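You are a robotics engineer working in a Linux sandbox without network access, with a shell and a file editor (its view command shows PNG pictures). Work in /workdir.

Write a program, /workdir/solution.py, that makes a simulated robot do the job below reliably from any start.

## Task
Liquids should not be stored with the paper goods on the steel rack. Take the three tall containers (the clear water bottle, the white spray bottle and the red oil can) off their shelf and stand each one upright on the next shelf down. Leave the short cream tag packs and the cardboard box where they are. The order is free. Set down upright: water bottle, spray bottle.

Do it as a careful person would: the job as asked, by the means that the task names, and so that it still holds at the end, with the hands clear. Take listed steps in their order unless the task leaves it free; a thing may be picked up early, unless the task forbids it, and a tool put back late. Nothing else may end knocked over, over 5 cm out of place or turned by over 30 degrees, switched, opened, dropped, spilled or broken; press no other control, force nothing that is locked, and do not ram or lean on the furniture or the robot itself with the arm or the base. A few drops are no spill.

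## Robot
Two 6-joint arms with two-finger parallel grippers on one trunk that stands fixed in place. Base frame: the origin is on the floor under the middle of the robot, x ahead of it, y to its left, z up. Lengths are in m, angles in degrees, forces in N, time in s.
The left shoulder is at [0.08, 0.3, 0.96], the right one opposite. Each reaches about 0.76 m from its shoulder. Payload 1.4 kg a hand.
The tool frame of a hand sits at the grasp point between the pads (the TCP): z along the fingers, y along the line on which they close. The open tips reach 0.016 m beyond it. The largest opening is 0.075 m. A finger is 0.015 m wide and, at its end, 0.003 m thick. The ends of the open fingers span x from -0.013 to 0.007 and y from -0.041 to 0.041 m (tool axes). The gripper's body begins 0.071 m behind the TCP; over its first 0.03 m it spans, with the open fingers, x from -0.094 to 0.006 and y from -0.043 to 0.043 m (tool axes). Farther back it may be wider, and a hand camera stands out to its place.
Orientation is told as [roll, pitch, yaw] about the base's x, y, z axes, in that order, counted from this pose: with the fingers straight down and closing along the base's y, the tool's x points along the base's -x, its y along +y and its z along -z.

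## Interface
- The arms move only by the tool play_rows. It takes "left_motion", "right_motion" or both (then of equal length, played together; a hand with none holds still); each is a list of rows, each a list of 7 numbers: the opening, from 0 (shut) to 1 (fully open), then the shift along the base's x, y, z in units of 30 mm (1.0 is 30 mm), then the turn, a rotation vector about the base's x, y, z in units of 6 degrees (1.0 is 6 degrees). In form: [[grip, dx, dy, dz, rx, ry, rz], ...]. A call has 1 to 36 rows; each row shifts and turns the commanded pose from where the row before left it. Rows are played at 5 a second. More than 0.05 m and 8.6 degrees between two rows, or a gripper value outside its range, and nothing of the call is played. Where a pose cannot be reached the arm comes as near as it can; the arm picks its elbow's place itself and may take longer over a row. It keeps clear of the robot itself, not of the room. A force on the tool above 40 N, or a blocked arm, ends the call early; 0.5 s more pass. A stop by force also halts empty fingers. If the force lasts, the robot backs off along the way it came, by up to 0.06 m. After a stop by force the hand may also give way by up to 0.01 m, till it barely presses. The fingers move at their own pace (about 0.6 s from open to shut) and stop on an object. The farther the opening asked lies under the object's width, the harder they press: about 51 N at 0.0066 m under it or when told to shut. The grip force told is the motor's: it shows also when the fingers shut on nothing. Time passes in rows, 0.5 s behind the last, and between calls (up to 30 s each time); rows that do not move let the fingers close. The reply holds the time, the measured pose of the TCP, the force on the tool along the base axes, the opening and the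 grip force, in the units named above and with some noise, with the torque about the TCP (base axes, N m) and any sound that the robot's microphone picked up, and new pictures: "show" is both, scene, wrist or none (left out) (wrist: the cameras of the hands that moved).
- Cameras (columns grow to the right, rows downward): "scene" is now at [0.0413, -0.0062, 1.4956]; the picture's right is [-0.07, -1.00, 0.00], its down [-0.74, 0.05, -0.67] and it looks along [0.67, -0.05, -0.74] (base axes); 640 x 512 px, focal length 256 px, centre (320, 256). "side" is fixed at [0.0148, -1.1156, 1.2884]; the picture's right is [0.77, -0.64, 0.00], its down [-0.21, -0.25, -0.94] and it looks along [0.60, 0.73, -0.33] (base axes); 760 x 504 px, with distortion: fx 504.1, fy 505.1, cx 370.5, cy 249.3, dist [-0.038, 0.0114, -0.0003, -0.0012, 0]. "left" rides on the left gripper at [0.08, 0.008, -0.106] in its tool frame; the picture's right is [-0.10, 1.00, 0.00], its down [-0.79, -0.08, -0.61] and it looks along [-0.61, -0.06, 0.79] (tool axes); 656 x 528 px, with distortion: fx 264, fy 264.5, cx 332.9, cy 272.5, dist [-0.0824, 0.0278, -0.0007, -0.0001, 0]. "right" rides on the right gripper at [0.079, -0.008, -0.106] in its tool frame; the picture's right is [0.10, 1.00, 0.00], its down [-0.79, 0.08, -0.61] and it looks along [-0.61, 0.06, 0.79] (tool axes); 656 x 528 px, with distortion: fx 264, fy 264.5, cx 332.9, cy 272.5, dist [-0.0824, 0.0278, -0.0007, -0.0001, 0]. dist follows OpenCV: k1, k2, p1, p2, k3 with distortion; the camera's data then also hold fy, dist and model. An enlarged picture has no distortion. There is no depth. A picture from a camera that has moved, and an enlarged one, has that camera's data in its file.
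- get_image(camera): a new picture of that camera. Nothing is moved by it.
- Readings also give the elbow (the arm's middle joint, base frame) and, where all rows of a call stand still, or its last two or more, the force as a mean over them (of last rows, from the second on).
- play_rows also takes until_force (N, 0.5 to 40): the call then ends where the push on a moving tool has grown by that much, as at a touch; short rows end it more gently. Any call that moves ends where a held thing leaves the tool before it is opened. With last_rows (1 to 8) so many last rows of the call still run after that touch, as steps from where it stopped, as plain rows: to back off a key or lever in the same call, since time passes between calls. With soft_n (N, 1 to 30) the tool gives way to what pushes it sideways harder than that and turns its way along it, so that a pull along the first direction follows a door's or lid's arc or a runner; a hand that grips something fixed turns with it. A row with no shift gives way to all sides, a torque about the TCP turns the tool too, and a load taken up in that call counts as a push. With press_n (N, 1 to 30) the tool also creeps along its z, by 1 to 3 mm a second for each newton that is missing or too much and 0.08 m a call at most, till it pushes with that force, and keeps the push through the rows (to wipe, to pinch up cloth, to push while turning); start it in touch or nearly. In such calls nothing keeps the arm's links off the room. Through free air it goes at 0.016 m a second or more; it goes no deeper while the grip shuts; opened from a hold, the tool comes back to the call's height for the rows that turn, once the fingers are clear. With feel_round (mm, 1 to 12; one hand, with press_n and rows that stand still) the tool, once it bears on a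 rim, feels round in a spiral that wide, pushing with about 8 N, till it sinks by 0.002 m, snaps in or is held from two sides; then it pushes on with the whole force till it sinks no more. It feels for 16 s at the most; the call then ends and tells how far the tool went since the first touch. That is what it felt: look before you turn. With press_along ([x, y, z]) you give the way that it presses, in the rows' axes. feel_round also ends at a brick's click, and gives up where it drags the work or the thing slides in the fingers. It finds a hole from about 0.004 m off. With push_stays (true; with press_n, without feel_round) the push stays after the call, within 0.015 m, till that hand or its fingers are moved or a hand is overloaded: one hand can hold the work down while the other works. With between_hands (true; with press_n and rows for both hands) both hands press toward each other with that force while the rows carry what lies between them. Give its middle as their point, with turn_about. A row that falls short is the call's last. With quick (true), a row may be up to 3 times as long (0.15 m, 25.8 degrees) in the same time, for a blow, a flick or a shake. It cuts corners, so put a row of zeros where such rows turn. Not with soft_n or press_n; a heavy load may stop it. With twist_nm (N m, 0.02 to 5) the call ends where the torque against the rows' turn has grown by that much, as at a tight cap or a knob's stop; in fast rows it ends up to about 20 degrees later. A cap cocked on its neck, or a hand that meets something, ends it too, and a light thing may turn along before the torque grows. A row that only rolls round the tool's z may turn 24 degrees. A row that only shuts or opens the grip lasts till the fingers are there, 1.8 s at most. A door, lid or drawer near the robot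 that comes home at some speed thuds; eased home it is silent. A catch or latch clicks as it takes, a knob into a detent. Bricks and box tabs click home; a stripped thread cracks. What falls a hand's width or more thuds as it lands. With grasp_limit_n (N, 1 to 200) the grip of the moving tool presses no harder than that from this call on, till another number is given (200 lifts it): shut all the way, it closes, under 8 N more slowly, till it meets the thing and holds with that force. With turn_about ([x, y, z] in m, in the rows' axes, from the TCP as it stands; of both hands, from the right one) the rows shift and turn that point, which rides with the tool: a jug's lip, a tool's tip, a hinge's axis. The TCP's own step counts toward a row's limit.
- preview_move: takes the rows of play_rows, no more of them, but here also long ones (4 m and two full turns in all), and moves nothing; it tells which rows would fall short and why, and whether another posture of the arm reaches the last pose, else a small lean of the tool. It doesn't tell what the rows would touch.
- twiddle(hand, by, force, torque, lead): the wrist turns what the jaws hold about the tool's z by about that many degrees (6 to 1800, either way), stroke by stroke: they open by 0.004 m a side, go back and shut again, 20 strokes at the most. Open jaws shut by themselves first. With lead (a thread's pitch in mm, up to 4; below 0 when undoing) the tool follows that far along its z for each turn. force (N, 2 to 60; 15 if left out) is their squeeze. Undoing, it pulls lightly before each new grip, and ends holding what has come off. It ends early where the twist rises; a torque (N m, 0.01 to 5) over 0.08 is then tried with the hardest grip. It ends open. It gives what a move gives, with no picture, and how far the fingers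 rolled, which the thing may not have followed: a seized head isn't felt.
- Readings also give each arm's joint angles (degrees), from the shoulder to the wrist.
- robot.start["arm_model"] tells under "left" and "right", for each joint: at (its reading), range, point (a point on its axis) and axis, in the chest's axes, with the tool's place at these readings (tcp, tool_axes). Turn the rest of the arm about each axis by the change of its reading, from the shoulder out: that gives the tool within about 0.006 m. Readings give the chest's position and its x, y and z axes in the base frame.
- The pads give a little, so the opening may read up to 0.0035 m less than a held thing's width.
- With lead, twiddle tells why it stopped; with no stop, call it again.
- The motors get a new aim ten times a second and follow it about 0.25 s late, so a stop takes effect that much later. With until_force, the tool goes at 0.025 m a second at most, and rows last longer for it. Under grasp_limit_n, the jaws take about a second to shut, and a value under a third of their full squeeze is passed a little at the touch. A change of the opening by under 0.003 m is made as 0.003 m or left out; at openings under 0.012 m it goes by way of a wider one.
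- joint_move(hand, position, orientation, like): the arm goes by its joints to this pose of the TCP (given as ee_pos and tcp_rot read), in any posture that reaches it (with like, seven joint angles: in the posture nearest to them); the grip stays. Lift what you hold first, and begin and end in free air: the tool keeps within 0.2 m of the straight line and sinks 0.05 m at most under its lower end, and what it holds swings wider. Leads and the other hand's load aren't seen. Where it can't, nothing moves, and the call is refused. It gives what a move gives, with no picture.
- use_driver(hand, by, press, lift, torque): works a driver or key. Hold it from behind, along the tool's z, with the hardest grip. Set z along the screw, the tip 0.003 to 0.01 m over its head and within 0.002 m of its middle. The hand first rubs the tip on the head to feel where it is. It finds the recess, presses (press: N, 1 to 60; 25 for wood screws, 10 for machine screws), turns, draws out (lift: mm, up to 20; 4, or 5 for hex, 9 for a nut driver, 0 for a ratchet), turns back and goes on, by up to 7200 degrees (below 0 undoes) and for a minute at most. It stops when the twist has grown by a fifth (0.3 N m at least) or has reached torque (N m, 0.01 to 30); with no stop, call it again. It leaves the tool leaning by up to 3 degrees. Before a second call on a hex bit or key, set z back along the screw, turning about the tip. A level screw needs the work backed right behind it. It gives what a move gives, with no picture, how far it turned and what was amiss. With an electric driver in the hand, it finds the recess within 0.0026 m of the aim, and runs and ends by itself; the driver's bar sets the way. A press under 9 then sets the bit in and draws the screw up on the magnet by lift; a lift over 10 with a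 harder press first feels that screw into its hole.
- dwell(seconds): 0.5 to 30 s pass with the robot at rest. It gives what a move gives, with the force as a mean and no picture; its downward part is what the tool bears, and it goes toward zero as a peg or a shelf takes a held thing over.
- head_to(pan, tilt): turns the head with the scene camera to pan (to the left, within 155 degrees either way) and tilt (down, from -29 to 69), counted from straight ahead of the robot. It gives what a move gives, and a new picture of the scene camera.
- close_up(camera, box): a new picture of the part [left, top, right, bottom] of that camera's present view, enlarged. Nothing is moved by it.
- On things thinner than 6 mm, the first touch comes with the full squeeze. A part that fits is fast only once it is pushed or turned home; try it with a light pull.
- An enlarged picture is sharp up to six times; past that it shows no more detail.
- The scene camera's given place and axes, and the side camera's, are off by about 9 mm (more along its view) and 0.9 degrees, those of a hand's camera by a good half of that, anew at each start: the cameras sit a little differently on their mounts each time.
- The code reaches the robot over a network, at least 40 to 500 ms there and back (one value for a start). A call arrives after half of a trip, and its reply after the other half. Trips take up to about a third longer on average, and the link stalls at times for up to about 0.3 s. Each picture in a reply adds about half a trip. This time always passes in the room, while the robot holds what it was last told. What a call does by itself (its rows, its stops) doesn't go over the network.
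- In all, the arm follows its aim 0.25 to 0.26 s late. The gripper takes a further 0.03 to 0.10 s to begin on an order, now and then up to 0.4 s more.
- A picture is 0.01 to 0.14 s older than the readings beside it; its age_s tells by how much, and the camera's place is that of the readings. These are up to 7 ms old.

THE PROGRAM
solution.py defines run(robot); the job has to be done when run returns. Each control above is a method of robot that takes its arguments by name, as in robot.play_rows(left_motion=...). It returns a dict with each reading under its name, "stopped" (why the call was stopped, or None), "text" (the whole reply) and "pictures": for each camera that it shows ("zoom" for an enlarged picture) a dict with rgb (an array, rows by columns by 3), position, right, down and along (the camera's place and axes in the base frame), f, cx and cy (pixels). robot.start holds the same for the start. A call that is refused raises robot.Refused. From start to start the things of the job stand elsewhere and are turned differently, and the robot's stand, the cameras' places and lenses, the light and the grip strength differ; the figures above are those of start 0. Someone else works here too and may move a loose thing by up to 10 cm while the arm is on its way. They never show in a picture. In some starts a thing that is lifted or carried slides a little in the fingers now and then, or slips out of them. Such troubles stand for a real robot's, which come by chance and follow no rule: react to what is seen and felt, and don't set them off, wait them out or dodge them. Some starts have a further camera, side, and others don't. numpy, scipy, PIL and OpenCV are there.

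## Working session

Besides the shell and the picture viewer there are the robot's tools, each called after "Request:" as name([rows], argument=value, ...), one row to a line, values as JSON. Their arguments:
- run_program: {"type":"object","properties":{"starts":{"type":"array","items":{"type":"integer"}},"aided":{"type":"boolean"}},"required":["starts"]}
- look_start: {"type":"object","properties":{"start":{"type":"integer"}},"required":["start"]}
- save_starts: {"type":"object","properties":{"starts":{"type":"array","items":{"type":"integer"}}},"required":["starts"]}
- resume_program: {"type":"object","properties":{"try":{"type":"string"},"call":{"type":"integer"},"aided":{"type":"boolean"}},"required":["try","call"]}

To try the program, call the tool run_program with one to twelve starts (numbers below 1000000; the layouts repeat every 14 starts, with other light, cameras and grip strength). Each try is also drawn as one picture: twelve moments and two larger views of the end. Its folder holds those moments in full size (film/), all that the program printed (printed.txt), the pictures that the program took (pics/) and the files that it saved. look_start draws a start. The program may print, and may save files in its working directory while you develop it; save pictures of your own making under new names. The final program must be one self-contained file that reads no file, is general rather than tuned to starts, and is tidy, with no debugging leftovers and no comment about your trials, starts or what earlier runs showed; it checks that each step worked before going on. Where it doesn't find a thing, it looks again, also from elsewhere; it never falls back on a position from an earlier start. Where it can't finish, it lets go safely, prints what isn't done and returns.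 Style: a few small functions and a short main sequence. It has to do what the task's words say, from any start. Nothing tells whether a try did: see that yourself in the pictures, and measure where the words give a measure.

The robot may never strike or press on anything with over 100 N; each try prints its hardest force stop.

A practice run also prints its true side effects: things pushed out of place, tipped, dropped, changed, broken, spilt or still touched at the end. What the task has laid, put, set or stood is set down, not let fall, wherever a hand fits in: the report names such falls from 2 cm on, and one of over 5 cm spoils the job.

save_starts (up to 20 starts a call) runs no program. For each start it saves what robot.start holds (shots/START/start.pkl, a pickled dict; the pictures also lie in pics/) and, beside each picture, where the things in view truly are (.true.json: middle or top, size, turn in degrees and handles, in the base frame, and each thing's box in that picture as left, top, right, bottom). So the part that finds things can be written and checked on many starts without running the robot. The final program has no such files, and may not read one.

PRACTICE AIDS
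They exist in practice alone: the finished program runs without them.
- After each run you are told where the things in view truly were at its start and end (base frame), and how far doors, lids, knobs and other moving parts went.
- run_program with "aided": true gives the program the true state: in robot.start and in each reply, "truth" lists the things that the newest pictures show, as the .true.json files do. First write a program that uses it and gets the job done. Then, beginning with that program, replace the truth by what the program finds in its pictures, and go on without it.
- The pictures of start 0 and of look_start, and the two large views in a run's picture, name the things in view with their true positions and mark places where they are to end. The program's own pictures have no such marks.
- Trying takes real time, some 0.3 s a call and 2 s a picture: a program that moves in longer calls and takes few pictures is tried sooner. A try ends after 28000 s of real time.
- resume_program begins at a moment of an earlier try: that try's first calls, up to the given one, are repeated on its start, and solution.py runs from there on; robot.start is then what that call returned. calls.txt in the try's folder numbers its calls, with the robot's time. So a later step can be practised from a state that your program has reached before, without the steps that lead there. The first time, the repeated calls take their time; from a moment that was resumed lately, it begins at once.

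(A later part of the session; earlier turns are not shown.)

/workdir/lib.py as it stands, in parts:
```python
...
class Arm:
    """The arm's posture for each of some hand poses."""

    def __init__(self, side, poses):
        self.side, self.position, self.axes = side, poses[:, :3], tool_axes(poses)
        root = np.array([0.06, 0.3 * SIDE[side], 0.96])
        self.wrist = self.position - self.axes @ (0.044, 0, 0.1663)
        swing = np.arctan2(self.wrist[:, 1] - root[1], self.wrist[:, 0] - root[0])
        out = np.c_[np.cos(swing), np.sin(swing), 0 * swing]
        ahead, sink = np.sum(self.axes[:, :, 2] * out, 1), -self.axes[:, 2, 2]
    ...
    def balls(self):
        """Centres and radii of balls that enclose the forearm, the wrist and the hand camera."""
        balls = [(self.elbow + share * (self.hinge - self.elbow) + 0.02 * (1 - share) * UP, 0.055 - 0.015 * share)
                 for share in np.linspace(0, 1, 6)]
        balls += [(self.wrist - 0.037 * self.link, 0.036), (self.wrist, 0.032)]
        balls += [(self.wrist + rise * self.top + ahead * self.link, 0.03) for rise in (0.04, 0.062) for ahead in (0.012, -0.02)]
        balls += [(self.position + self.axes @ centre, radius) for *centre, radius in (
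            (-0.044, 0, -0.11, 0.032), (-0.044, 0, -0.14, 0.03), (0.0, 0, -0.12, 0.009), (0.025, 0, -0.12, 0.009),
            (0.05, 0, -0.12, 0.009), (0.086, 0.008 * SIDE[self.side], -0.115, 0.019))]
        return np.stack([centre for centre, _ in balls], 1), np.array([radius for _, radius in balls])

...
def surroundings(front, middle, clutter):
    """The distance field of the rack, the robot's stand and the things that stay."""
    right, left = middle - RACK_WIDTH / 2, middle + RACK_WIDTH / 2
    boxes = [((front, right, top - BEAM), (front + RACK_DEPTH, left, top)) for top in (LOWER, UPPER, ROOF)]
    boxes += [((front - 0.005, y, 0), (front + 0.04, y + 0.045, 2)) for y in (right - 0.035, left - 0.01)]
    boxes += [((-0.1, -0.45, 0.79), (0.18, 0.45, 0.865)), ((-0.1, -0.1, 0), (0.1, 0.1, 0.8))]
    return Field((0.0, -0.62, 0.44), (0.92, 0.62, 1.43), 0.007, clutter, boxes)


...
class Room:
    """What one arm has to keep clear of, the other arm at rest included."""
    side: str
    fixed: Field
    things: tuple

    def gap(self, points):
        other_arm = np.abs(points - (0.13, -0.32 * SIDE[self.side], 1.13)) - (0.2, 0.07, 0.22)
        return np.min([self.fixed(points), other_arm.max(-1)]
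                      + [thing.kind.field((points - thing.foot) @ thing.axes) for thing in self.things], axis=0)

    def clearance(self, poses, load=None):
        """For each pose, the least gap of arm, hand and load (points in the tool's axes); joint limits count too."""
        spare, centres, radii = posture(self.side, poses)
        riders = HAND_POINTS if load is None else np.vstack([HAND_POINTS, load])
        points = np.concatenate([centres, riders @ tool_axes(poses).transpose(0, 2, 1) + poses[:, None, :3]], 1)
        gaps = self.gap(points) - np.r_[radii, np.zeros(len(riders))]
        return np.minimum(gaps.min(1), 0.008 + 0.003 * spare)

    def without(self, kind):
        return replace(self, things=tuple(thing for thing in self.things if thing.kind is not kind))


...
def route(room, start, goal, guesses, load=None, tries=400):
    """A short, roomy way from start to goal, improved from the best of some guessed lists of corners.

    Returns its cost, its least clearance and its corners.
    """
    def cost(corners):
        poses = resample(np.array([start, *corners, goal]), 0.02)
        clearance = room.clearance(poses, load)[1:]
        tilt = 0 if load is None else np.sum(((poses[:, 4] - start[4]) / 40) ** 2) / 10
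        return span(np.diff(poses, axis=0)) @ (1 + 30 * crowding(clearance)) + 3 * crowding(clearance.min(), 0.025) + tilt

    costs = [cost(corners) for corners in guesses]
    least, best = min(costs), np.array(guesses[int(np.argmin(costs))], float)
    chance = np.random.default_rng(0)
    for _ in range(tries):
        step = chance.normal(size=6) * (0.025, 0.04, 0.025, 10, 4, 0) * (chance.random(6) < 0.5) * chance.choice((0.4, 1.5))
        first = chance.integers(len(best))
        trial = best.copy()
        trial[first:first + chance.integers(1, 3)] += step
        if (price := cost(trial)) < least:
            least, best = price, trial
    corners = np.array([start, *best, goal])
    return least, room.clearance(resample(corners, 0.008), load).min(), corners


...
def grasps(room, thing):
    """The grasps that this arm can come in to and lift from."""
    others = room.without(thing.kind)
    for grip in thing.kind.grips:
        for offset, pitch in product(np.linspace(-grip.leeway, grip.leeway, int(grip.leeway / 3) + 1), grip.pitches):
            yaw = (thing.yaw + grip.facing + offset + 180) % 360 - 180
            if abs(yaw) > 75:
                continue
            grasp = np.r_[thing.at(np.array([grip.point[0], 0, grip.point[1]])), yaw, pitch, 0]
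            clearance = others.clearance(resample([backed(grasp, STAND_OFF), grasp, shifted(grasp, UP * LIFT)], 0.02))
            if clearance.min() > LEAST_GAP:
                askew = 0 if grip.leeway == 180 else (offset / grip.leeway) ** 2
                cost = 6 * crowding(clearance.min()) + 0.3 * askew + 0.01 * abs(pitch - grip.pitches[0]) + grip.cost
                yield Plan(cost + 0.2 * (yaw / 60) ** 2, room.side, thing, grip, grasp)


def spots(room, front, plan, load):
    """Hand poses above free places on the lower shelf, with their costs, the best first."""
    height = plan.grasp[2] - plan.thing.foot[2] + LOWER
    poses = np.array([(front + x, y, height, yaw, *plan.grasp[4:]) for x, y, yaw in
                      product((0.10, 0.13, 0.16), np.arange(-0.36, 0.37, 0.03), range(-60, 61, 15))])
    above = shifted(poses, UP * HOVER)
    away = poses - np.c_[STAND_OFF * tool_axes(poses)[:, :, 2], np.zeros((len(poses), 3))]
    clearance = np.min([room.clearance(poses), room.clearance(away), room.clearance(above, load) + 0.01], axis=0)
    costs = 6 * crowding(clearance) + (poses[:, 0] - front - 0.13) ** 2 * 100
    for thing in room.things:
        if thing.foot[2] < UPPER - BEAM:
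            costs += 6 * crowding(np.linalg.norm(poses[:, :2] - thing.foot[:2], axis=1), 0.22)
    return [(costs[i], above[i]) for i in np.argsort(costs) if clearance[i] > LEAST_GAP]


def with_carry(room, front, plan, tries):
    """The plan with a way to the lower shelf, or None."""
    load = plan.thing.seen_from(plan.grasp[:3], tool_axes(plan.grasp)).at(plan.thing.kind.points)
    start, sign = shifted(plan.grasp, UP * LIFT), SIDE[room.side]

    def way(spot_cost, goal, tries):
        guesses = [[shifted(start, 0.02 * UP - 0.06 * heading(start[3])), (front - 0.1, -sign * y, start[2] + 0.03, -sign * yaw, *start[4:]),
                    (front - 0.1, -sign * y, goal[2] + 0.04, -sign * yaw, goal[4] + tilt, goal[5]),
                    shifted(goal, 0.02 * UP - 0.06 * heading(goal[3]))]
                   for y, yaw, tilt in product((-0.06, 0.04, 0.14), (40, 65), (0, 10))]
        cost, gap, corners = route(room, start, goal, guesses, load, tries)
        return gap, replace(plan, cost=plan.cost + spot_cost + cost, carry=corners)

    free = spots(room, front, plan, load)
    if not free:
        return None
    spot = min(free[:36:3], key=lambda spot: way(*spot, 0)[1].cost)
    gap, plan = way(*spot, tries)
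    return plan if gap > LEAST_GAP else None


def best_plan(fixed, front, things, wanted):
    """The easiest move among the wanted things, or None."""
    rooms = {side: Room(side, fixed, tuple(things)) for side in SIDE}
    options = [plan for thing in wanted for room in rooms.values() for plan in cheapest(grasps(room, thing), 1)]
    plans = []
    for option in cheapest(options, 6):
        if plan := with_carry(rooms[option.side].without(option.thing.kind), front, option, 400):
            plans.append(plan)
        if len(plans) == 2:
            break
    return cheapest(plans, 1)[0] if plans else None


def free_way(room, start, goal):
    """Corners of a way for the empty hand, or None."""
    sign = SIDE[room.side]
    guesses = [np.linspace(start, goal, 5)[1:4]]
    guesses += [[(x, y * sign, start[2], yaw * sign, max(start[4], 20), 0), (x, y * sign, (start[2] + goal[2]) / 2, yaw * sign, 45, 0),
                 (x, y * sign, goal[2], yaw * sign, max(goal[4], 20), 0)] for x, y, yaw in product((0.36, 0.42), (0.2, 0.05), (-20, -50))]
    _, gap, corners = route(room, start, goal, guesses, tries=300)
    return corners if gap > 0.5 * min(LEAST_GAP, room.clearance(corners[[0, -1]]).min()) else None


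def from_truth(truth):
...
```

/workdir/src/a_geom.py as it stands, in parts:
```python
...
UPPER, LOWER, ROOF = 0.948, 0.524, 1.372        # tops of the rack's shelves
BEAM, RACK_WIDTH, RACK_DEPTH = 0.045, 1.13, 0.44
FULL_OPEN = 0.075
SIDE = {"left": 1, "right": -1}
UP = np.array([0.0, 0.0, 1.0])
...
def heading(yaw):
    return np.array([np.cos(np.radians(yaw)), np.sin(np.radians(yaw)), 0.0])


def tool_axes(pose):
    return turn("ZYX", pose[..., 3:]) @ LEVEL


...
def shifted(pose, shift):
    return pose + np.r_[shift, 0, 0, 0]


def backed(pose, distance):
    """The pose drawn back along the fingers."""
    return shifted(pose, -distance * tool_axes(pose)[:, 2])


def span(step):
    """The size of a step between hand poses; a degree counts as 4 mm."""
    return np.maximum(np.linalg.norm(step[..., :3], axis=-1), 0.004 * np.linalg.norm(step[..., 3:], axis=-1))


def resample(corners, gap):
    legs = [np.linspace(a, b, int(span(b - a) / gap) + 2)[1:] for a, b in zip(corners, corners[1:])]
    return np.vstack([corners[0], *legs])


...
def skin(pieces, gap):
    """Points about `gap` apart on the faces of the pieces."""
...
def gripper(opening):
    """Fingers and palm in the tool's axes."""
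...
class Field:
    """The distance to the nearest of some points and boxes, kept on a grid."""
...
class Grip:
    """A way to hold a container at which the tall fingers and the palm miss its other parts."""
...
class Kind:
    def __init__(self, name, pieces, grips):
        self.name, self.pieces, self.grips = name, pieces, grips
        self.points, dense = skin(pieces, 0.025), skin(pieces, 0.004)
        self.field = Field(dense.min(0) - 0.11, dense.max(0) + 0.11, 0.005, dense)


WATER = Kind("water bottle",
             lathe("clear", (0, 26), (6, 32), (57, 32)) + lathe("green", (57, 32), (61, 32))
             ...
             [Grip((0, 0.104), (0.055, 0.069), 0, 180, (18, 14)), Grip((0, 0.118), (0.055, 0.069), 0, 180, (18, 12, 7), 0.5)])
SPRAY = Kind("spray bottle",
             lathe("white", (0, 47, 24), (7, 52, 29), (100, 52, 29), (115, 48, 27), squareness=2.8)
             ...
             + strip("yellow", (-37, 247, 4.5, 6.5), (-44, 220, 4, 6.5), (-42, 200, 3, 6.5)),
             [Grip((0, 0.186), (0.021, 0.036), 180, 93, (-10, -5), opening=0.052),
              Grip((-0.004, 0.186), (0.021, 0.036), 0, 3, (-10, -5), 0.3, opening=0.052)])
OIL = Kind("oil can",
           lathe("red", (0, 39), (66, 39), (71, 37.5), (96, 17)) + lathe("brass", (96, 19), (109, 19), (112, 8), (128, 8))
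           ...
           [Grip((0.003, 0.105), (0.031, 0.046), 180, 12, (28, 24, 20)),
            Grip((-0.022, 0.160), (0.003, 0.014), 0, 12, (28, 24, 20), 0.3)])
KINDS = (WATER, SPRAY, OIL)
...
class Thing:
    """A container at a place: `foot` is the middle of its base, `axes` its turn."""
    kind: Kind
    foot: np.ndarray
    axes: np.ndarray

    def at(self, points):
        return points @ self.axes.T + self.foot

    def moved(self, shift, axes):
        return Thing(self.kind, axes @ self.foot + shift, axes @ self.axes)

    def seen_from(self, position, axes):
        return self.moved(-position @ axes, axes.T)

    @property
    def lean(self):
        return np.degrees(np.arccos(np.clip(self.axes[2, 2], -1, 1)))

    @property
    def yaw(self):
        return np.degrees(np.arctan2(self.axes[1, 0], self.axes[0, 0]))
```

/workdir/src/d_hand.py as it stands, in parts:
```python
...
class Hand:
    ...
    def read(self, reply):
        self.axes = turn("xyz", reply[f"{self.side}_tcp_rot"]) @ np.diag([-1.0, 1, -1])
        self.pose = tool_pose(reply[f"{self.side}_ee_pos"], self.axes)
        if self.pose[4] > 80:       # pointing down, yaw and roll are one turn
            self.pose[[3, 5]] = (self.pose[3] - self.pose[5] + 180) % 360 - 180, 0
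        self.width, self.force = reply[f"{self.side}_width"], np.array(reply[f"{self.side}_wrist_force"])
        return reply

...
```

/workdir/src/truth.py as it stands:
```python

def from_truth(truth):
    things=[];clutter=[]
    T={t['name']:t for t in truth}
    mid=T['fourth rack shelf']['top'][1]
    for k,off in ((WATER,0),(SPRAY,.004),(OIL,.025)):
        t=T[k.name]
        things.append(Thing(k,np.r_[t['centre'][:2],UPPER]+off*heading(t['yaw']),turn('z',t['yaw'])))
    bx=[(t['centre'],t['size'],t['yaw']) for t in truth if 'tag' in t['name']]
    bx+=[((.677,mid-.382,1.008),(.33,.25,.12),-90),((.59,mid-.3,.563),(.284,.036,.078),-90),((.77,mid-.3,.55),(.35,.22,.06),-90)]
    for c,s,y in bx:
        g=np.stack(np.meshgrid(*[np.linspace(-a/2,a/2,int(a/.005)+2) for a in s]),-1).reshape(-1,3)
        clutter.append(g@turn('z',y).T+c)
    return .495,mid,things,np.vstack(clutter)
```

View /workdir/v/slide.png

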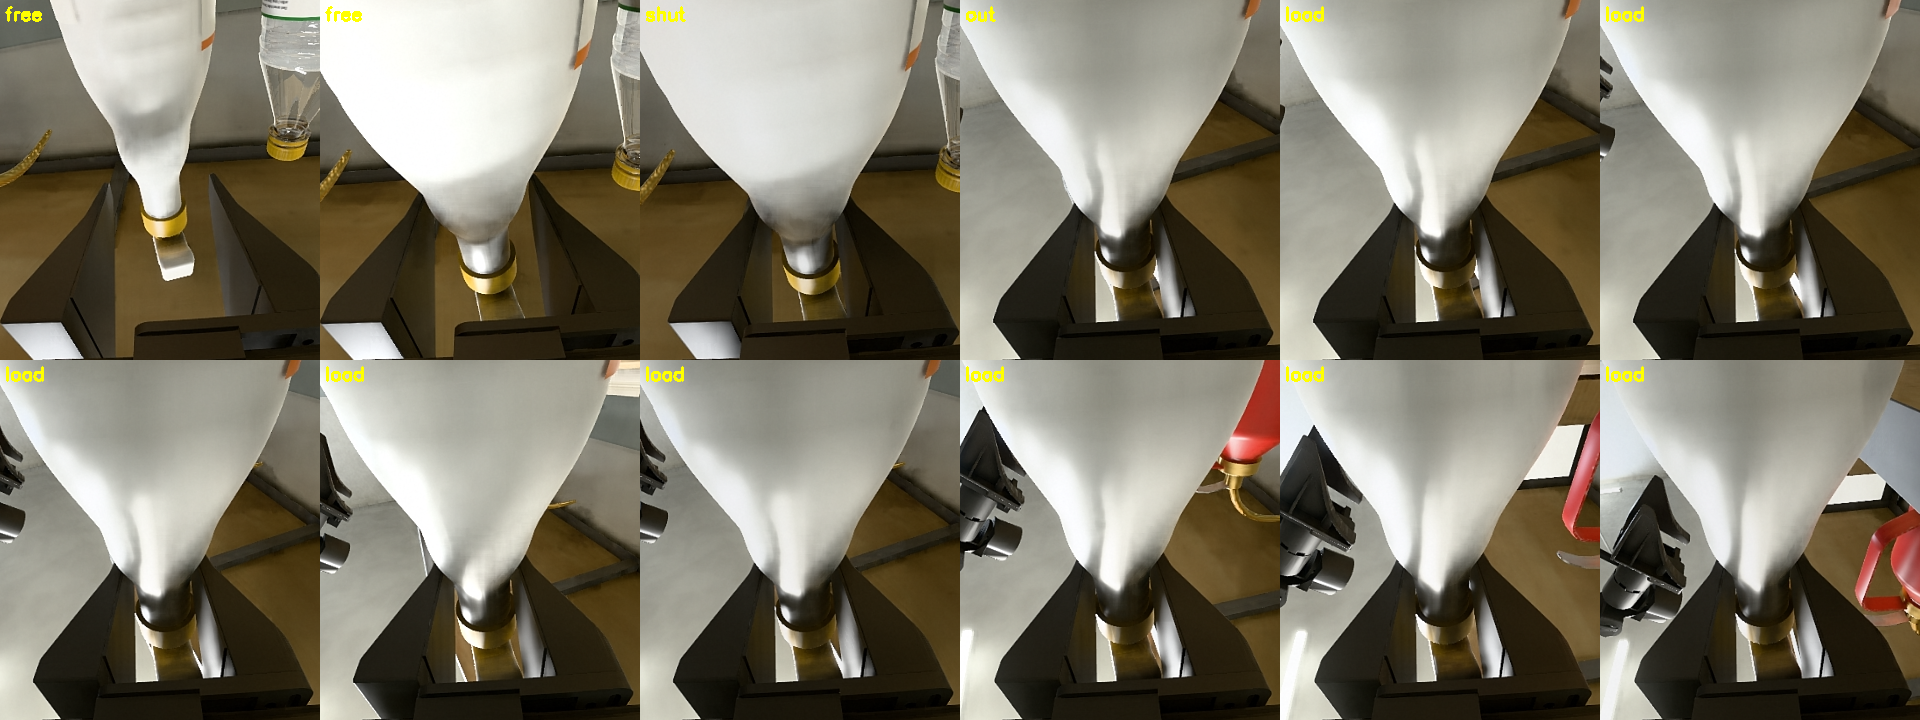

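```bash
cd /workdir; python3 - <<'E'
s=open('src/a_geom.py').read()
s=s.replace('''    def __init__(self, name, pieces, grips):
        self.name, self.pieces, self.grips = name, pieces, grips
''','''    """A container: its weight (N) and the height of its balance point, its shape, and how it can be held.

    `lane` is the y near which it is best put, to leave room for the others.
    """

    def __init__(self, name, weight, balance, lane, pieces, grips):
        self.name, self.weight, self.balance, self.lane = name, weight, balance * UP, lane
        self.pieces, self.grips = pieces, grips
''')
s=s.replace('Kind("water bottle",','Kind("water bottle", 4.5, 0.085, 0.22,').replace('Kind("spray bottle",','Kind("spray bottle", 7.0, 0.085, 0.02,').replace('Kind("oil can",','Kind("oil can", 3.0, 0.045, -0.18,')
s=s.replace('''[Grip((0, 0.186), (0.021, 0.036), 180, 93, (-10, -5), opening=0.052),
              Grip((-0.004, 0.186), (0.021, 0.036), 0, 3, (-10, -5), 0.3, opening=0.052)])''','''[Grip((0, 0.186), (0.021, 0.04), 180, 93, (-6, -10), opening=0.054),
              Grip((-0.004, 0.186), (0.021, 0.04), 0, 3, (-6, -10), 0.3, opening=0.054)])''')
s=s.replace('Grip((-0.022, 0.160), (0.003, 0.014), 0, 12, (28, 24, 20), 0.3)])','Grip((-0.064, 0.176), (0.002, 0.012), 0, 9, (8, 3), 0.3, opening=0.04)])')
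s+='''
    @property
    def centre(self):
        return self.at(self.kind.balance)
'''
open('src/a_geom.py','w').write(s)
E
cat > src/b_plan.py <<'E'

# ---------------------------------------------------------------- the arm and the room it has

class Arm:
    """The arm's posture for each of some hand poses."""

    def __init__(self, side, poses):
        self.side, self.position, self.axes = side, poses[:, :3], tool_axes(poses)
        root = np.array([0.06, 0.3 * SIDE[side], 0.96])
        self.wrist = self.position - self.axes @ (0.044, 0, 0.1663)
        swing = np.arctan2(self.wrist[:, 1] - root[1], self.wrist[:, 0] - root[0])
        out = np.c_[np.cos(swing), np.sin(swing), 0 * swing]
        ahead, sink = np.sum(self.axes[:, :, 2] * out, 1), -self.axes[:, 2, 2]
        dip = np.arctan2(sink, ahead)
        self.link = out * np.cos(dip)[:, None] - UP * np.sin(dip)[:, None]
        self.top = out * np.sin(dip)[:, None] + UP * np.cos(dip)[:, None]
        self.shoulder, self.hinge = root + 0.02 * out, self.wrist - 0.074 * self.link
        self.across, self.straightness = np.c_[-out[:, 1], out[:, 0], 0 * swing], np.hypot(ahead, sink)
        far, high = np.sum((self.hinge - self.shoulder) * out, 1), (self.hinge - self.shoulder)[:, 2]
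        reach = np.hypot(far, high)
        lift = np.arctan2(far, high) - np.arccos(np.clip((0.264**2 + reach**2 - 0.2522**2) / (0.528 * reach), -1, 1))
        self.elbow = self.shoulder + 0.264 * (out * np.sin(lift)[:, None] + UP * np.cos(lift)[:, None])
        forearm = np.arctan2(far - 0.264 * np.sin(lift), high - 0.264 * np.cos(lift)) % (2 * np.pi) + 0.240
        self.hinge_angle = np.degrees(dip - forearm) + 90
        self.margins = [103 - np.abs(np.degrees(lift) - 15), 175 - np.degrees(forearm - lift), (0.513 - reach) * 500,
                        88 - np.degrees(np.arccos(np.clip(self.straightness, 0, 1))),
                        118 - np.degrees(np.arccos(np.clip(-np.sum(self.axes[:, :, 0] * self.top, 1), -1, 1)))]

    def balls(self):
        """Centres and radii of balls that enclose the forearm, the wrist and the hand camera."""
        balls = [(self.elbow + share * (self.hinge - self.elbow) + 0.02 * (1 - share) * UP, 0.055 - 0.015 * share)
                 for share in np.linspace(0, 1, 6)]
        balls += [(self.wrist - 0.037 * self.link, 0.036), (self.wrist, 0.032)]
        balls += [(self.wrist + rise * self.top + ahead * self.link, 0.03) for rise in (0.04, 0.062) for ahead in (0.012, -0.02)]
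        balls += [(self.position + self.axes @ centre, radius) for *centre, radius in (
            (-0.044, 0, -0.11, 0.032), (-0.044, 0, -0.14, 0.03), (0.0, 0, -0.12, 0.009), (0.025, 0, -0.12, 0.009),
            (0.05, 0, -0.12, 0.009), (0.086, 0.008 * SIDE[self.side], -0.115, 0.019))]
        return np.stack([centre for centre, _ in balls], 1), np.array([radius for _, radius in balls])

    def leads(self, load):
        """Point, axis and angle by which each soft joint has to be led to bear the load, from the hand inward."""
        joints = ((self.wrist, self.axes[:, :, 2], 10), (self.wrist, self.top, 10), (self.hinge, self.across, 10),
                  (self.elbow, self.across, 80), (self.shoulder, self.across, 80))     # stiffness in N m a radian
        for point, axis, stiffness in joints:
            lever = self.position + self.axes @ load.centre - point
            yield point, axis, load.kind.weight * (lever[:, 1] * axis[:, 0] - lever[:, 0] * axis[:, 1]) / stiffness

    def spare(self, load=None):
        """The degrees left to the nearest joint limit."""
        lead = np.degrees(list(self.leads(load))[2][2]) if load else 0
        return np.min([*self.margins, 88 - np.abs(self.hinge_angle + lead)], axis=0)

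    def droop(self, load):
        """The angle by which the loaded fingers point below their aim."""
        return np.degrees(np.abs(sum(angle for _, _, angle in list(self.leads(load))[2:]))) * self.straightness

    def aims(self, load=None, share=1.0):
        """The positions and turns to command, so that the hand rests at the poses with that share of the load."""
        position, turns = self.position, Rotation.from_matrix(self.axes)
        for point, axis, angle in self.leads(load) if load else ():
            bend = Rotation.from_rotvec(axis * (share * angle)[:, None])
            position, turns = point + bend.apply(position - point), bend * turns
        return position, turns


HAND_POINTS = skin(gripper(FULL_OPEN), 0.025)


def rest_pose(side):
    return np.array([0.30, 0.32 * SIDE[side], 1.03, 0, 45, 0])


def surroundings(front, middle, clutter):
    """The distance field of the rack, the robot's stand and the things that stay."""
    right, left = middle - RACK_WIDTH / 2, middle + RACK_WIDTH / 2
    boxes = [((front, right, top - BEAM), (front + RACK_DEPTH, left, top)) for top in (LOWER, UPPER, ROOF)]
    boxes += [((front - 0.005, y, 0), (front + 0.04, y + 0.045, 2)) for y in (right - 0.035, left - 0.01)]
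    boxes += [((-0.1, -0.45, 0.79), (0.18, 0.45, 0.865)), ((-0.1, -0.1, 0), (0.1, 0.1, 0.8))]
    return Field((0.0, -0.62, 0.44), (0.92, 0.62, 1.43), 0.007, clutter, boxes)


@dataclass(frozen=True)
class Room:
    """What one arm has to keep clear of, the other arm at rest included."""
    side: str
    front: float
    fixed: Field
    things: tuple

    def gap(self, points):
        other_arm = np.abs(points - (0.13, -0.32 * SIDE[self.side], 1.13)) - (0.2, 0.07, 0.22)
        return np.min([self.fixed(points), other_arm.max(-1)]
                      + [thing.kind.field((points - thing.foot) @ thing.axes) for thing in self.things], axis=0)

    def clearance(self, poses, load=None):
        """For each pose, the least gap of arm, hand and load (a thing in the tool's axes); joint limits count too."""
        arm = Arm(self.side, poses)
        centres, radii = arm.balls()
        riders = np.vstack([HAND_POINTS, load.at(load.kind.points)]) if load else HAND_POINTS
        points = np.concatenate([centres, riders @ arm.axes.transpose(0, 2, 1) + poses[:, None, :3]], 1)
        gaps = self.gap(points) - np.r_[radii, np.zeros(len(riders))]
        return np.minimum(gaps.min(1), 0.008 + 0.004 * arm.spare(load))

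    def without(self, kind):
        return replace(self, things=tuple(thing for thing in self.things if thing.kind is not kind))


def crowding(clearance, wanted=0.04):
    return np.maximum(0, 1 - clearance / wanted) ** 2


def route(room, start, goal, guesses, load=None, tries=400):
    """A short, roomy way from start to goal, improved from the best of some guessed lists of corners.

    With a load, the second and third corners are halts, where the hand must droop too little to count as blocked.
    Returns the way's cost, its least clearance and its corners.
    """
    def cost(corners):
        poses = resample(np.array([start, *corners, goal]), 0.02)
        clearance = room.clearance(poses, load)[1:]
        price = span(np.diff(poses, axis=0)) @ (1 + 30 * crowding(clearance)) + 3 * crowding(clearance.min(), 0.025)
        if load:
            droop = Arm(room.side, np.array(corners[1:3])).droop(load)
            price += np.sum(((poses[:, 4] - start[4]) / 40) ** 2) / 10 + np.sum(np.maximum(0, droop - MOST_DROOP))
        return price

    costs = [cost(corners) for corners in guesses]
    least, best = min(costs), np.array(guesses[int(np.argmin(costs))], float)
    chance = np.random.default_rng(0)
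    for _ in range(tries):
        step = chance.normal(size=6) * (0.025, 0.04, 0.025, 10, 4, 0) * (chance.random(6) < 0.5) * chance.choice((0.4, 1.5))
        first = chance.integers(len(best))
        trial = best.copy()
        trial[first:first + chance.integers(1, 3)] += step
        if (price := cost(trial)) < least:
            least, best = price, trial
    corners = np.array([start, *best, goal])
    return least, room.clearance(resample(corners, 0.008), load).min(), corners


# ---------------------------------------------------------------- plans

STAND_OFF, LIFT, HOVER, LEAST_GAP, MOST_DROOP = 0.11, 0.028, 0.04, 0.008, 7.5


@dataclass(frozen=True)
class Plan:
    cost: float
    side: str
    thing: Thing
    grip: Grip
    grasp: np.ndarray
    carry: np.ndarray = None

    @property
    def load(self):
        return self.thing.seen_from(self.grasp[:3], tool_axes(self.grasp))


def cheapest(options, count):
    return sorted(options, key=lambda option: option.cost)[:count]


def grasps(room, thing):
    """The grasps that this arm can come in to and lift from."""
    others = room.without(thing.kind)
    for grip in thing.kind.grips:
        for offset, pitch in product(np.linspace(-grip.leeway, grip.leeway, 2 * int(grip.leeway / 6) + 3), grip.pitches):
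            yaw = (thing.yaw + grip.facing + offset + 180) % 360 - 180
            if abs(yaw) > 85:
                continue
            grasp = np.r_[thing.at(np.array([grip.point[0], 0, grip.point[1]])), yaw, pitch, 0]
            clearance = others.clearance(resample([backed(grasp, STAND_OFF), grasp, shifted(grasp, UP * LIFT)], 0.02))
            if clearance.min() > LEAST_GAP:
                askew = 0 if grip.leeway == 180 else (offset / grip.leeway) ** 2
                cost = 6 * crowding(clearance.min()) + 0.3 * askew + 0.02 * abs(pitch - grip.pitches[0]) + grip.cost
                yield Plan(cost + 0.2 * (yaw / 60) ** 2, room.side, thing, grip, grasp)


def spots(room, plan):
    """Hand poses above free places on the lower shelf, with their costs, the best first."""
    load, reach = plan.load, np.linalg.norm((plan.thing.foot - plan.grasp[:3])[:2])
    height = plan.grasp[2] - plan.thing.foot[2] + LOWER
    poses = np.array([np.r_[(room.front + x, y, height) - reach * heading(yaw), yaw, plan.grasp[4:]] for x, y, yaw in
                      product((0.10, 0.13, 0.16, 0.19), np.arange(-0.36, 0.37, 0.03), range(-60, 61, 15))])
    feet, above = poses[:, :3] + tool_axes(poses) @ load.foot, shifted(poses, UP * HOVER)
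    away = poses - np.c_[STAND_OFF * tool_axes(poses)[:, :, 2], np.zeros((len(poses), 3))]
    clearance = np.min([room.clearance(poses), room.clearance(away), room.clearance(above, load)], axis=0)
    costs = 6 * crowding(clearance) + (feet[:, 0] - room.front - 0.13) ** 2 * 100 + (feet[:, 1] - load.kind.lane) ** 2 * 30
    for thing in room.things:
        if thing.foot[2] < UPPER - BEAM:
            costs += 6 * crowding(np.linalg.norm(feet - thing.foot, axis=1), 0.2)
    return [(costs[i], above[i]) for i in np.argsort(costs) if clearance[i] > LEAST_GAP]


def with_carry(room, plan, tries=500):
    """The plan with a way to the lower shelf, or None."""
    start, sign = shifted(plan.grasp, UP * LIFT), SIDE[room.side]

    def way(spot_cost, goal, tries):
        guesses = [[shifted(start, 0.01 * UP - 0.06 * heading(start[3])),
                    (room.front - 0.1, sign * high_y, start[2] + 0.02, -sign * yaw, *start[4:]),
                    (room.front - 0.1, sign * low_y, goal[2] + 0.04, -sign * yaw, goal[4] + tilt, goal[5]),
                    shifted(goal, 0.01 * UP - 0.06 * heading(goal[3]))]
                   for high_y, low_y, yaw, tilt in product((0.1, -0.04), (0.1, -0.04), (55, 80), (0, 16))]
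        cost, gap, corners = route(room, start, goal, guesses, plan.load, tries)
        return gap, replace(plan, cost=plan.cost + spot_cost + cost, carry=corners)

    free = spots(room, plan)
    if not free:
        return None
    spot = min(free[:30:3], key=lambda spot: way(*spot, 0)[1].cost)
    gap, plan = way(*spot, tries)
    return plan if gap > LEAST_GAP else None


def best_plan(rooms, wanted):
    """The easiest move among the wanted things, or None."""
    options = [plan for thing in wanted for room in rooms.values() for plan in cheapest(grasps(room, thing), 1)]
    plans = []
    for option in cheapest(options, 6):
        if plan := with_carry(rooms[option.side].without(option.thing.kind), option):
            plans.append(plan)
        if len(plans) == 2:
            break
    return cheapest(plans, 1)[0] if plans else None


def free_way(room, start, goal):
    """Corners of a way for the empty hand, or None."""
    sign = SIDE[room.side]
    guesses = [np.linspace(start, goal, 5)[1:4]]
    guesses += [[(x, y * sign, start[2], yaw * sign, max(start[4], 20), 0), (x, y * sign, (start[2] + goal[2]) / 2, yaw * sign, 45, 0),
                 (x, y * sign, goal[2], yaw * sign, max(goal[4], 20), 0)] for x, y, yaw in product((0.36, 0.42), (0.2, 0.05), (-20, -50))]
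    _, gap, corners = route(room, start, goal, guesses, tries=300)
    return corners if gap > 0.5 * min(LEAST_GAP, room.clearance(corners[[0, -1]]).min()) else None
E
cat > t2.py <<'E'
from lib import *
import json,time,sys
np.set_printoptions(linewidth=250,precision=3,suppress=True)
for st in map(int,sys.argv[1:]):
    front,mid,things,cl=from_truth(json.load(open(f'shots/{st}/pics/000_scene.true.json'))['things'])
    t0=time.time(); F=surroundings(front,mid,cl); print('start',st)
    for _ in range(3):
        t0=time.time()
        rooms={s:Room(s,front,F,tuple(things)) for s in SIDE}
        p=best_plan(rooms,[t for t in things if t.foot[2]>.9])
        if p is None: print('   NONE',[(t.kind.name,t.foot,round(t.yaw)) for t in things if t.foot[2]>.9]); break
        room=rooms[p.side]; o=room.without(p.thing.kind)
        held=p.load
        P=resample(p.carry,.008); cc=o.clearance(P,held)
        end=shifted(p.carry[-1],-UP*HOVER)
        w=free_way(room,rest_pose(p.side),backed(p.grasp,STAND_OFF))
        things=list(o.things)+[held.moved(end[:3],tool_axes(end))]
        room2=Room(p.side,front,F,tuple(things))
        w2=free_way(room2,backed(end,STAND_OFF),rest_pose(p.side))
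        g=lambda r,w:-1 if w is None else r.clearance(resample(w,.008)).min()*1000
        print('  %-12s %-5s cost %.1f z%.3f'%(p.thing.kind.name,p.side,p.cost,p.grip.point[1]),p.grasp[[0,1,3,4]],'gap %.0f carry %.0f'%(1000*o.clearance(p.grasp[None])[0],1000*cc.min()),'spare %.0f'%Arm(p.side,P).spare(held).min(),'tilt %.0f'%np.ptp(p.carry[:,4]),'droop',Arm(p.side,p.carry[2:4]).droop(held).round(1),'->',end[[0,1,3]],'ways %.0f %.0f'%(g(room,w),g(room2,w2)),'%.1fs'%(time.time()-t0))
E
cat src/a_geom.py src/b_plan.py src/truth.py > lib.py
(python3 t2.py 0 1 2 3 4 5 6 > o1.txt 2>&1 &  python3 t2.py 7 8 9 10 11 12 13 > o2.txt 2>&1; wait); cat o1.txt o2.txt
```

```text
start 0
  water bottle left  cost 1.1 z0.104 [ 0.72   0.18  -3.323 18.   ] gap 34 carry 28 spare 8 tilt 4 droop [3.4 1. ] -> [  0.625   0.21  -30.   ] ways 59 38 3.1s
  oil can      right cost 1.9 z0.176 [ 0.587 -0.12   0.     8.   ] gap 61 carry 28 spare 13 tilt 9 droop [6.6 6.5] -> [  0.54   -0.028 -30.   ] ways 53 33 2.8s
  spray bottle left  cost 8.0 z0.186 [ 0.652  0.025  9.    -6.   ] gap 65 carry 25 spare 7 tilt 13 droop [7.4 6.9] -> [  0.591  -0.149 -15.   ] ways 68 9 1.6s
start 1
  water bottle left  cost 0.8 z0.104 [ 0.567  0.147  2.065 18.   ] gap 65 carry 28 spare 12 tilt 3 droop [6.7 1.2] -> [  0.625   0.21  -30.   ] ways 64 38 2.8s
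  oil can      left  cost 2.0 z0.176 [  0.583  -0.044 -77.      3.   ] gap 57 carry 28 spare 9 tilt 12 droop [6.2 7. ] -> [  0.57   -0.178 -30.   ] ways 50 34 1.7s
   NONE [('spray bottle', array([0.712, 0.109, 0.948]), 29)]
start 2
  water bottle left  cost 0.9 z0.104 [ 0.632  0.206 -0.645 18.   ] gap 37 carry 28 spare 14 tilt 6 droop [7.5 4.4] -> [ 0.625  0.21  15.   ] ways 63 41 3.1s
  spray bottle left  cost 5.0 z0.186 [ 0.587  0.054 17.125 -6.   ] gap 66 carry 28 spare 7 tilt 20 droop [7.3 6.3] -> [ 0.685  0.06  15.   ] ways 66 13 3.1s
  oil can      right cost 1.7 z0.105 [ 0.629 -0.071  2.    28.   ] gap 58 carry 28 spare 8 tilt 9 droop [5.  3.1] -> [ 0.592 -0.09   0.   ] ways 46 37 1.6s
start 3
  water bottle left  cost 0.9 z0.104 [ 0.593  0.158  1.452 18.   ] gap 51 carry 28 spare 8 tilt 6 droop [7.1 2.1] -> [  0.595   0.27  -30.   ] ways 65 37 3.0s
  oil can      right cost 2.5 z0.176 [  0.595  -0.124 -11.      3.   ] gap 73 carry 28 spare 8 tilt 20 droop [7. 6.] -> [  0.57   -0.058 -30.   ] ways 53 26 3.0s
  spray bottle left  cost 7.8 z0.186 [ 0.699  0.031 -5.375 -6.   ] gap 65 carry 17 spare 6 tilt 38 droop [5.7 7.2] -> [ 0.685  0.12  30.   ] ways 59 10 1.8s
start 4
  water bottle left  cost 0.8 z0.104 [ 0.572  0.178  1.258 18.   ] gap 63 carry 28 spare 18 tilt 10 droop [7.5 4.9] -> [ 0.625  0.21  15.   ] ways 63 41 2.9s
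  spray bottle left  cost 5.4 z0.186 [  0.635   0.022 -33.875  -6.   ] gap 65 carry 26 spare 7 tilt 23 droop [7.3 7. ] -> [ 0.685  0.06  15.   ] ways 66 13 3.0s
  oil can      left  cost 1.4 z0.176 [ 0.545 -0.119 -2.     3.   ] gap 66 carry 28 spare 8 tilt 10 droop [7.3 6.8] -> [  0.57   -0.178 -30.   ] ways 50 34 2.8s
start 5
  oil can      right cost 1.5 z0.105 [ 0.556 -0.129  1.    28.   ] gap 43 carry 28 spare 12 tilt 4 droop [3.7 4. ] -> [  0.592  -0.088 -30.   ] ways 46 44 3.0s
  spray bottle left  cost 5.5 z0.186 [ 0.598 -0.019 -4.375 -6.   ] gap 60 carry 19 spare 4 tilt 19 droop [6.1 1.1] -> [  0.685   0.09  -60.   ] ways 67 19 2.9s
  water bottle left  cost 1.2 z0.104 [ 0.669  0.084  1.065 18.   ] gap 37 carry 28 spare 13 tilt 9 droop [7.1 3.1] -> [ 0.625  0.27  30.   ] ways 64 40 3.0s
start 6
  spray bottle left  cost 5.1 z0.186 [  0.564   0.111 -14.562  -6.   ] gap 72 carry 19 spare 4 tilt 22 droop [6.9 1.3] -> [  0.685   0.09  -60.   ] ways 70 19 2.9s
  water bottle left  cost 1.1 z0.104 [ 0.694  0.177 -1.323 18.   ] gap 37 carry 28 spare 8 tilt 12 droop [6.3 7.1] -> [ 0.625  0.27  45.   ] ways 65 38 2.9s
  oil can      right cost 1.4 z0.176 [  0.568  -0.042 -17.      8.   ] gap 75 carry 28 spare 9 tilt 19 droop [5.2 4.5] -> [  0.54   -0.118 -30.   ] ways 47 41 2.7s
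start 7
  water bottle left  cost 0.7 z0.104 [ 0.527  0.14   2.355 18.   ] gap 47 carry 28 spare 9 tilt 3 droop [7.4 2.1] -> [  0.625   0.21  -30.   ] ways 63 38 2.9s
  oil can      left  cost 1.5 z0.176 [ 0.554 -0.051  3.     8.   ] gap 66 carry 28 spare 11 tilt 8 droop [7.5 6.6] -> [  0.57   -0.148 -30.   ] ways 47 41 2.9s
  spray bottle left  cost 5.6 z0.186 [ 0.638  0.13  -1.188 -6.   ] gap 65 carry 21 spare 5 tilt 28 droop [5.5 6.1] -> [ 0.685  0.06  15.   ] ways 70 13 1.9s
start 8
  water bottle left  cost 0.8 z0.104 [ 0.563  0.094  1.161 18.   ] gap 63 carry 28 spare 14 tilt 9 droop [6.2 6.1] -> [ 0.625  0.21  15.   ] ways 64 41 2.9s
  oil can      right cost 1.5 z0.176 [ 0.54  -0.184  7.     8.   ] gap 72 carry 28 spare 9 tilt 5 droop [5.1 6.9] -> [  0.54   -0.058 -30.   ] ways 53 35 1.7s
   NONE [('spray bottle', array([ 0.679, -0.04 ,  0.948]), -64)]
start 9
  water bottle left  cost 0.8 z0.104 [ 0.544  0.154  2.194 18.   ] gap 68 carry 28 spare 14 tilt 8 droop [7.4 4.8] -> [ 0.625  0.21  15.   ] ways 63 41 3.0s
  oil can      right cost 1.4 z0.105 [ 0.603 -0.162  2.    28.   ] gap 56 carry 28 spare 17 tilt 5 droop [4.3 4.2] -> [  0.592  -0.088 -30.   ] ways 46 44 2.8s
  spray bottle left  cost 6.7 z0.186 [  0.65    0.031 -54.     -6.   ] gap 65 carry 19 spare 6 tilt 32 droop [6.4 7.5] -> [ 0.685  0.06  15.   ] ways 31 13 2.8s
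start 10
  water bottle left  cost 1.1 z0.104 [ 0.686  0.326  8.968 18.   ] gap 37 carry 28 spare 9 tilt 5 droop [2.8 0.9] -> [  0.595   0.27  -30.   ] ways 65 37 2.8s
  oil can      right cost 1.0 z0.105 [ 0.548  0.025 -5.    24.   ] gap 58 carry 28 spare 11 tilt 5 droop [5.2 4. ] -> [ 0.592 -0.15   0.   ] ways 41 37 2.7s
  spray bottle left  cost 6.3 z0.186 [ 0.622  0.148  3.    -6.   ] gap 65 carry 19 spare 7 tilt 24 droop [7.2 7.1] -> [ 0.682  0.118 30.   ] ways 69 20 1.8s
start 11
  oil can      right cost 1.5 z0.176 [ 0.587 -0.262  8.5    8.   ] gap 61 carry 28 spare 21 tilt 18 droop [4.4 4.3] -> [  0.54   -0.118 -30.   ] ways 51 41 3.2s
  water bottle left  cost 3.5 z0.118 [0.707 0.054 1.29  7.   ] gap 23 carry 28 spare 7 tilt 18 droop [7.3 7.3] -> [ 0.655  0.15  30.   ] ways 41 41 3.1s
  spray bottle right cost 6.7 z0.186 [  0.64   -0.118 -16.     -6.   ] gap 65 carry 28 spare 7 tilt 34 droop [7.5 6.5] -> [  0.681  -0.059 -15.   ] ways 69 10 1.7s
start 12
  water bottle left  cost 0.7 z0.104 [ 0.548  0.212  0.419 18.   ] gap 71 carry 28 spare 8 tilt 3 droop [5.8 1.2] -> [  0.625   0.21  -30.   ] ways 65 38 2.8s
  oil can      right cost 1.5 z0.105 [ 0.577 -0.093 22.    28.   ] gap 60 carry 28 spare 16 tilt 6 droop [3.7 3.6] -> [ 0.592 -0.09   0.   ] ways 46 37 3.0s
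  spray bottle left  cost 6.7 z0.186 [ 0.577  0.041 10.    -6.   ] gap 70 carry 21 spare 6 tilt 30 droop [6.5 6.8] -> [ 0.681  0.059 15.   ] ways 68 10 1.9s
start 13
  spray bottle left  cost 5.5 z0.186 [  0.596   0.065 -39.062  -6.   ] gap 47 carry 19 spare 4 tilt 19 droop [6.6 1.3] -> [  0.685   0.09  -60.   ] ways 72 19 3.1s
  water bottle left  cost 1.1 z0.104 [ 0.694  0.124  2.903 18.   ] gap 37 carry 28 spare 9 tilt 6 droop [7.  3.3] -> [ 0.625  0.27  30.   ] ways 65 40 3.2s
  oil can      right cost 1.3 z0.105 [ 0.687 -0.134 18.    20.   ] gap 36 carry 28 spare 9 tilt 7 droop [3.9 2. ] -> [ 0.622 -0.151 30.   ] ways 42 41 1.6s
```

```bash
cd /workdir; python3 - <<'E'
s=open('src/b_plan.py').read()
s=s.replace("With a load, the second and third corners are halts, where the hand must droop too little to count as blocked.","With a load, the second corner is a halt, where the hand must droop too little to count as blocked.")
s=s.replace("droop = Arm(room.side, np.array(corners[1:3])).droop(load)\n            price += np.sum(((poses[:, 4] - start[4]) / 40) ** 2) / 10 + np.sum(np.maximum(0, droop - MOST_DROOP))",
"droop = Arm(room.side, np.array(corners[1:2])).droop(load)[0]\n            price += np.sum(((poses[:, 4] - start[4]) / 40) ** 2) / 3 + max(0, droop - MOST_DROOP)")
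s=s.replace("""(room.front - 0.1, sign * high_y, start[2] + 0.02, -sign * yaw, *start[4:]),
                    (room.front - 0.1, sign * low_y, goal[2] + 0.04, -sign * yaw, goal[4] + tilt, goal[5]),""","""(room.front - 0.1, sign * high_y, start[2] + 0.02, -sign * 80, *start[4:]),
                    (room.front - 0.1, sign * low_y, goal[2] + 0.04, -sign * yaw, goal[4] + tilt, goal[5]),""")
s=s.replace("product((0.1, -0.04), (0.1, -0.04), (55, 80), (0, 16))]","product((0.1, -0.04), (0.1, -0.04, -0.2), (45, 70), (0, 10))]")
open('src/b_plan.py','w').write(s)
E
cat src/a_geom.py src/b_plan.py src/truth.py > lib.py
sed -i 's/Arm(p.side,p.carry\[2:4\]).droop(held).round(1),/Arm(p.side,p.carry[2:4]).droop(held).round(1),"legs %.2f %.2f"%(span(np.diff(p.carry[:3],axis=0)).sum(),span(np.diff(p.carry[2:],axis=0)).sum()),/' t2.py
(python3 t2.py 0 1 2 3 4 5 6 > o1.txt 2>&1 &  python3 t2.py 7 8 9 10 11 12 13 > o2.txt 2>&1; wait); cat o1.txt o2.txt | grep -v water
```

```text
start 0
  oil can      right cost 1.3 z0.176 [ 0.587 -0.12   0.     8.   ] gap 61 carry 28 spare 8 tilt 3 droop [5.6 7.2] legs 0.27 0.63 -> [  0.54   -0.118 -30.   ] ways 53 41 3.9s
  spray bottle right cost 6.7 z0.186 [ 0.652  0.025  9.    -6.   ] gap 65 carry 26 spare 7 tilt 15 droop [ 7.3 11.9] legs 0.32 0.73 -> [  0.681  -0.059 -15.   ] ways 69 10 3.9s
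start 1
  oil can      left  cost 2.1 z0.176 [  0.583  -0.044 -77.      3.   ] gap 57 carry 26 spare 9 tilt 2 droop [7.3 7.5] legs 0.26 0.54 -> [  0.57   -0.178 -30.   ] ways 50 34 2.1s
   NONE [('spray bottle', array([0.712, 0.109, 0.948]), 29)]
start 2
  spray bottle right cost 4.8 z0.186 [ 0.587  0.054 17.125 -6.   ] gap 65 carry 26 spare 7 tilt 17 droop [ 7.4 10.9] legs 0.25 0.75 -> [  0.685  -0.06  -15.   ] ways 68 13 3.8s
  oil can      right cost 1.8 z0.105 [ 0.629 -0.071  2.    28.   ] gap 58 carry 28 spare 8 tilt 9 droop [4.2 4.1] legs 0.28 0.59 -> [  0.592  -0.209 -15.   ] ways 46 37 2.1s
start 3
  oil can      right cost 1.5 z0.176 [  0.595  -0.124 -11.      3.   ] gap 73 carry 28 spare 7 tilt 5 droop [7.5 7.2] legs 0.30 0.75 -> [  0.57   -0.118 -30.   ] ways 53 39 3.7s
  spray bottle left  cost 6.0 z0.186 [ 0.699  0.031 -5.375 -6.   ] gap 65 carry 25 spare 5 tilt 13 droop [ 7.3 12.8] legs 0.31 0.87 -> [ 0.685  0.06  15.   ] ways 59 13 2.2s
start 4
  spray bottle left  cost 5.2 z0.186 [  0.635   0.022 -33.875  -6.   ] gap 65 carry 28 spare 6 tilt 17 droop [ 4.6 12.6] legs 0.27 0.78 -> [ 0.685  0.06  15.   ] ways 66 13 3.5s
  oil can      right cost 1.3 z0.176 [ 0.545 -0.119 -2.     8.   ] gap 89 carry 28 spare 8 tilt 4 droop [7. 7.] legs 0.24 0.61 -> [  0.54   -0.118 -30.   ] ways 53 41 3.6s
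start 5
  oil can      right cost 1.4 z0.105 [ 0.556 -0.129  1.    28.   ] gap 43 carry 28 spare 30 tilt 8 droop [4.5 4.7] legs 0.24 0.57 -> [  0.592  -0.088 -30.   ] ways 46 44 4.3s
  spray bottle right cost 5.4 z0.186 [ 0.598 -0.019 -4.375 -6.   ] gap 60 carry 28 spare 7 tilt 17 droop [ 7.4 12.3] legs 0.35 0.60 -> [ 0.625  0.12  15.   ] ways 67 8 4.3s
start 6
  spray bottle right cost 5.5 z0.186 [ 0.564  0.111 -2.938 -6.   ] gap 68 carry 28 spare 6 tilt 14 droop [ 5.8 12.6] legs 0.41 0.61 -> [ 0.625  0.12  15.   ] ways 66 8 3.9s
  oil can      right cost 1.3 z0.176 [  0.568  -0.042 -17.      8.   ] gap 75 carry 28 spare 7 tilt 1 droop [7.2 7.3] legs 0.25 0.63 -> [  0.54   -0.118 -30.   ] ways 47 41 3.5s
start 7
  oil can      left  cost 1.5 z0.176 [ 0.554 -0.051  3.     8.   ] gap 66 carry 28 spare 8 tilt 4 droop [7.3 6.2] legs 0.21 0.56 -> [  0.57   -0.148 -30.   ] ways 47 41 4.0s
  spray bottle left  cost 5.9 z0.186 [ 0.638  0.13  -1.188 -6.   ] gap 65 carry 26 spare 6 tilt 20 droop [ 5.7 12.1] legs 0.38 0.93 -> [ 0.685  0.06  15.   ] ways 70 13 2.4s
start 8
  oil can      right cost 1.3 z0.176 [ 0.54  -0.184  7.     8.   ] gap 72 carry 28 spare 8 tilt 3 droop [5.3 7.2] legs 0.25 0.61 -> [  0.54   -0.118 -30.   ] ways 53 41 2.3s
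  spray bottle right cost 5.9 z0.186 [ 0.679 -0.04  46.25  -6.   ] gap 65 carry 28 spare 7 tilt 17 droop [ 6.  11.8] legs 0.30 0.80 -> [  0.685  -0.06  -15.   ] ways 58 13 2.1s
start 9
  oil can      right cost 1.5 z0.105 [ 0.603 -0.162  2.    28.   ] gap 56 carry 28 spare 25 tilt 3 droop [3.5 4.8] legs 0.28 0.66 -> [  0.592  -0.088 -30.   ] ways 46 44 3.8s
  spray bottle left  cost 6.3 z0.186 [  0.65    0.031 -54.     -6.   ] gap 65 carry 21 spare 7 tilt 19 droop [ 7.4 12.6] legs 0.29 0.82 -> [ 0.685  0.06  15.   ] ways 31 13 3.7s
start 10
  oil can      right cost 1.0 z0.105 [ 0.548  0.025 -5.    24.   ] gap 58 carry 28 spare 12 tilt 6 droop [5.1 4.4] legs 0.25 0.52 -> [ 0.592 -0.15   0.   ] ways 41 37 3.5s
  spray bottle left  cost 6.2 z0.186 [ 0.622  0.148  3.    -6.   ] gap 65 carry 23 spare 8 tilt 16 droop [ 7.5 13.1] legs 0.34 0.89 -> [ 0.682  0.118 30.   ] ways 69 20 2.1s
start 11
  oil can      right cost 1.5 z0.176 [ 0.587 -0.262  8.5    8.   ] gap 61 carry 28 spare 8 tilt 3 droop [1.4 6.8] legs 0.34 0.60 -> [  0.54   -0.118 -30.   ] ways 51 41 3.7s
  spray bottle right cost 6.8 z0.186 [  0.64   -0.118 -16.     -6.   ] gap 65 carry 28 spare 7 tilt 17 droop [ 7.3 11.7] legs 0.38 0.75 -> [  0.681  -0.059 -15.   ] ways 69 10 2.3s
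start 12
  oil can      right cost 1.6 z0.105 [ 0.577 -0.093 22.    28.   ] gap 60 carry 28 spare 11 tilt 1 droop [2.  4.4] legs 0.26 0.53 -> [ 0.592 -0.09   0.   ] ways 46 37 3.6s
  spray bottle left  cost 6.4 z0.186 [ 0.577  0.041 10.    -6.   ] gap 70 carry 26 spare 6 tilt 15 droop [ 7.5 13.5] legs 0.34 0.87 -> [ 0.681  0.059 15.   ] ways 68 10 2.2s
start 13
  spray bottle left  cost 5.8 z0.186 [  0.596   0.065 -39.062  -6.   ] gap 47 carry 28 spare 6 tilt 12 droop [4.9 8.7] legs 0.22 0.89 -> [  0.685   0.06  -60.   ] ways 72 23 3.8s
  oil can      right cost 1.3 z0.105 [ 0.687 -0.134 18.    20.   ] gap 36 carry 28 spare 9 tilt 1 droop [1.9 2.2] legs 0.28 0.57 -> [ 0.622 -0.151 30.   ] ways 42 41 2.0s
```

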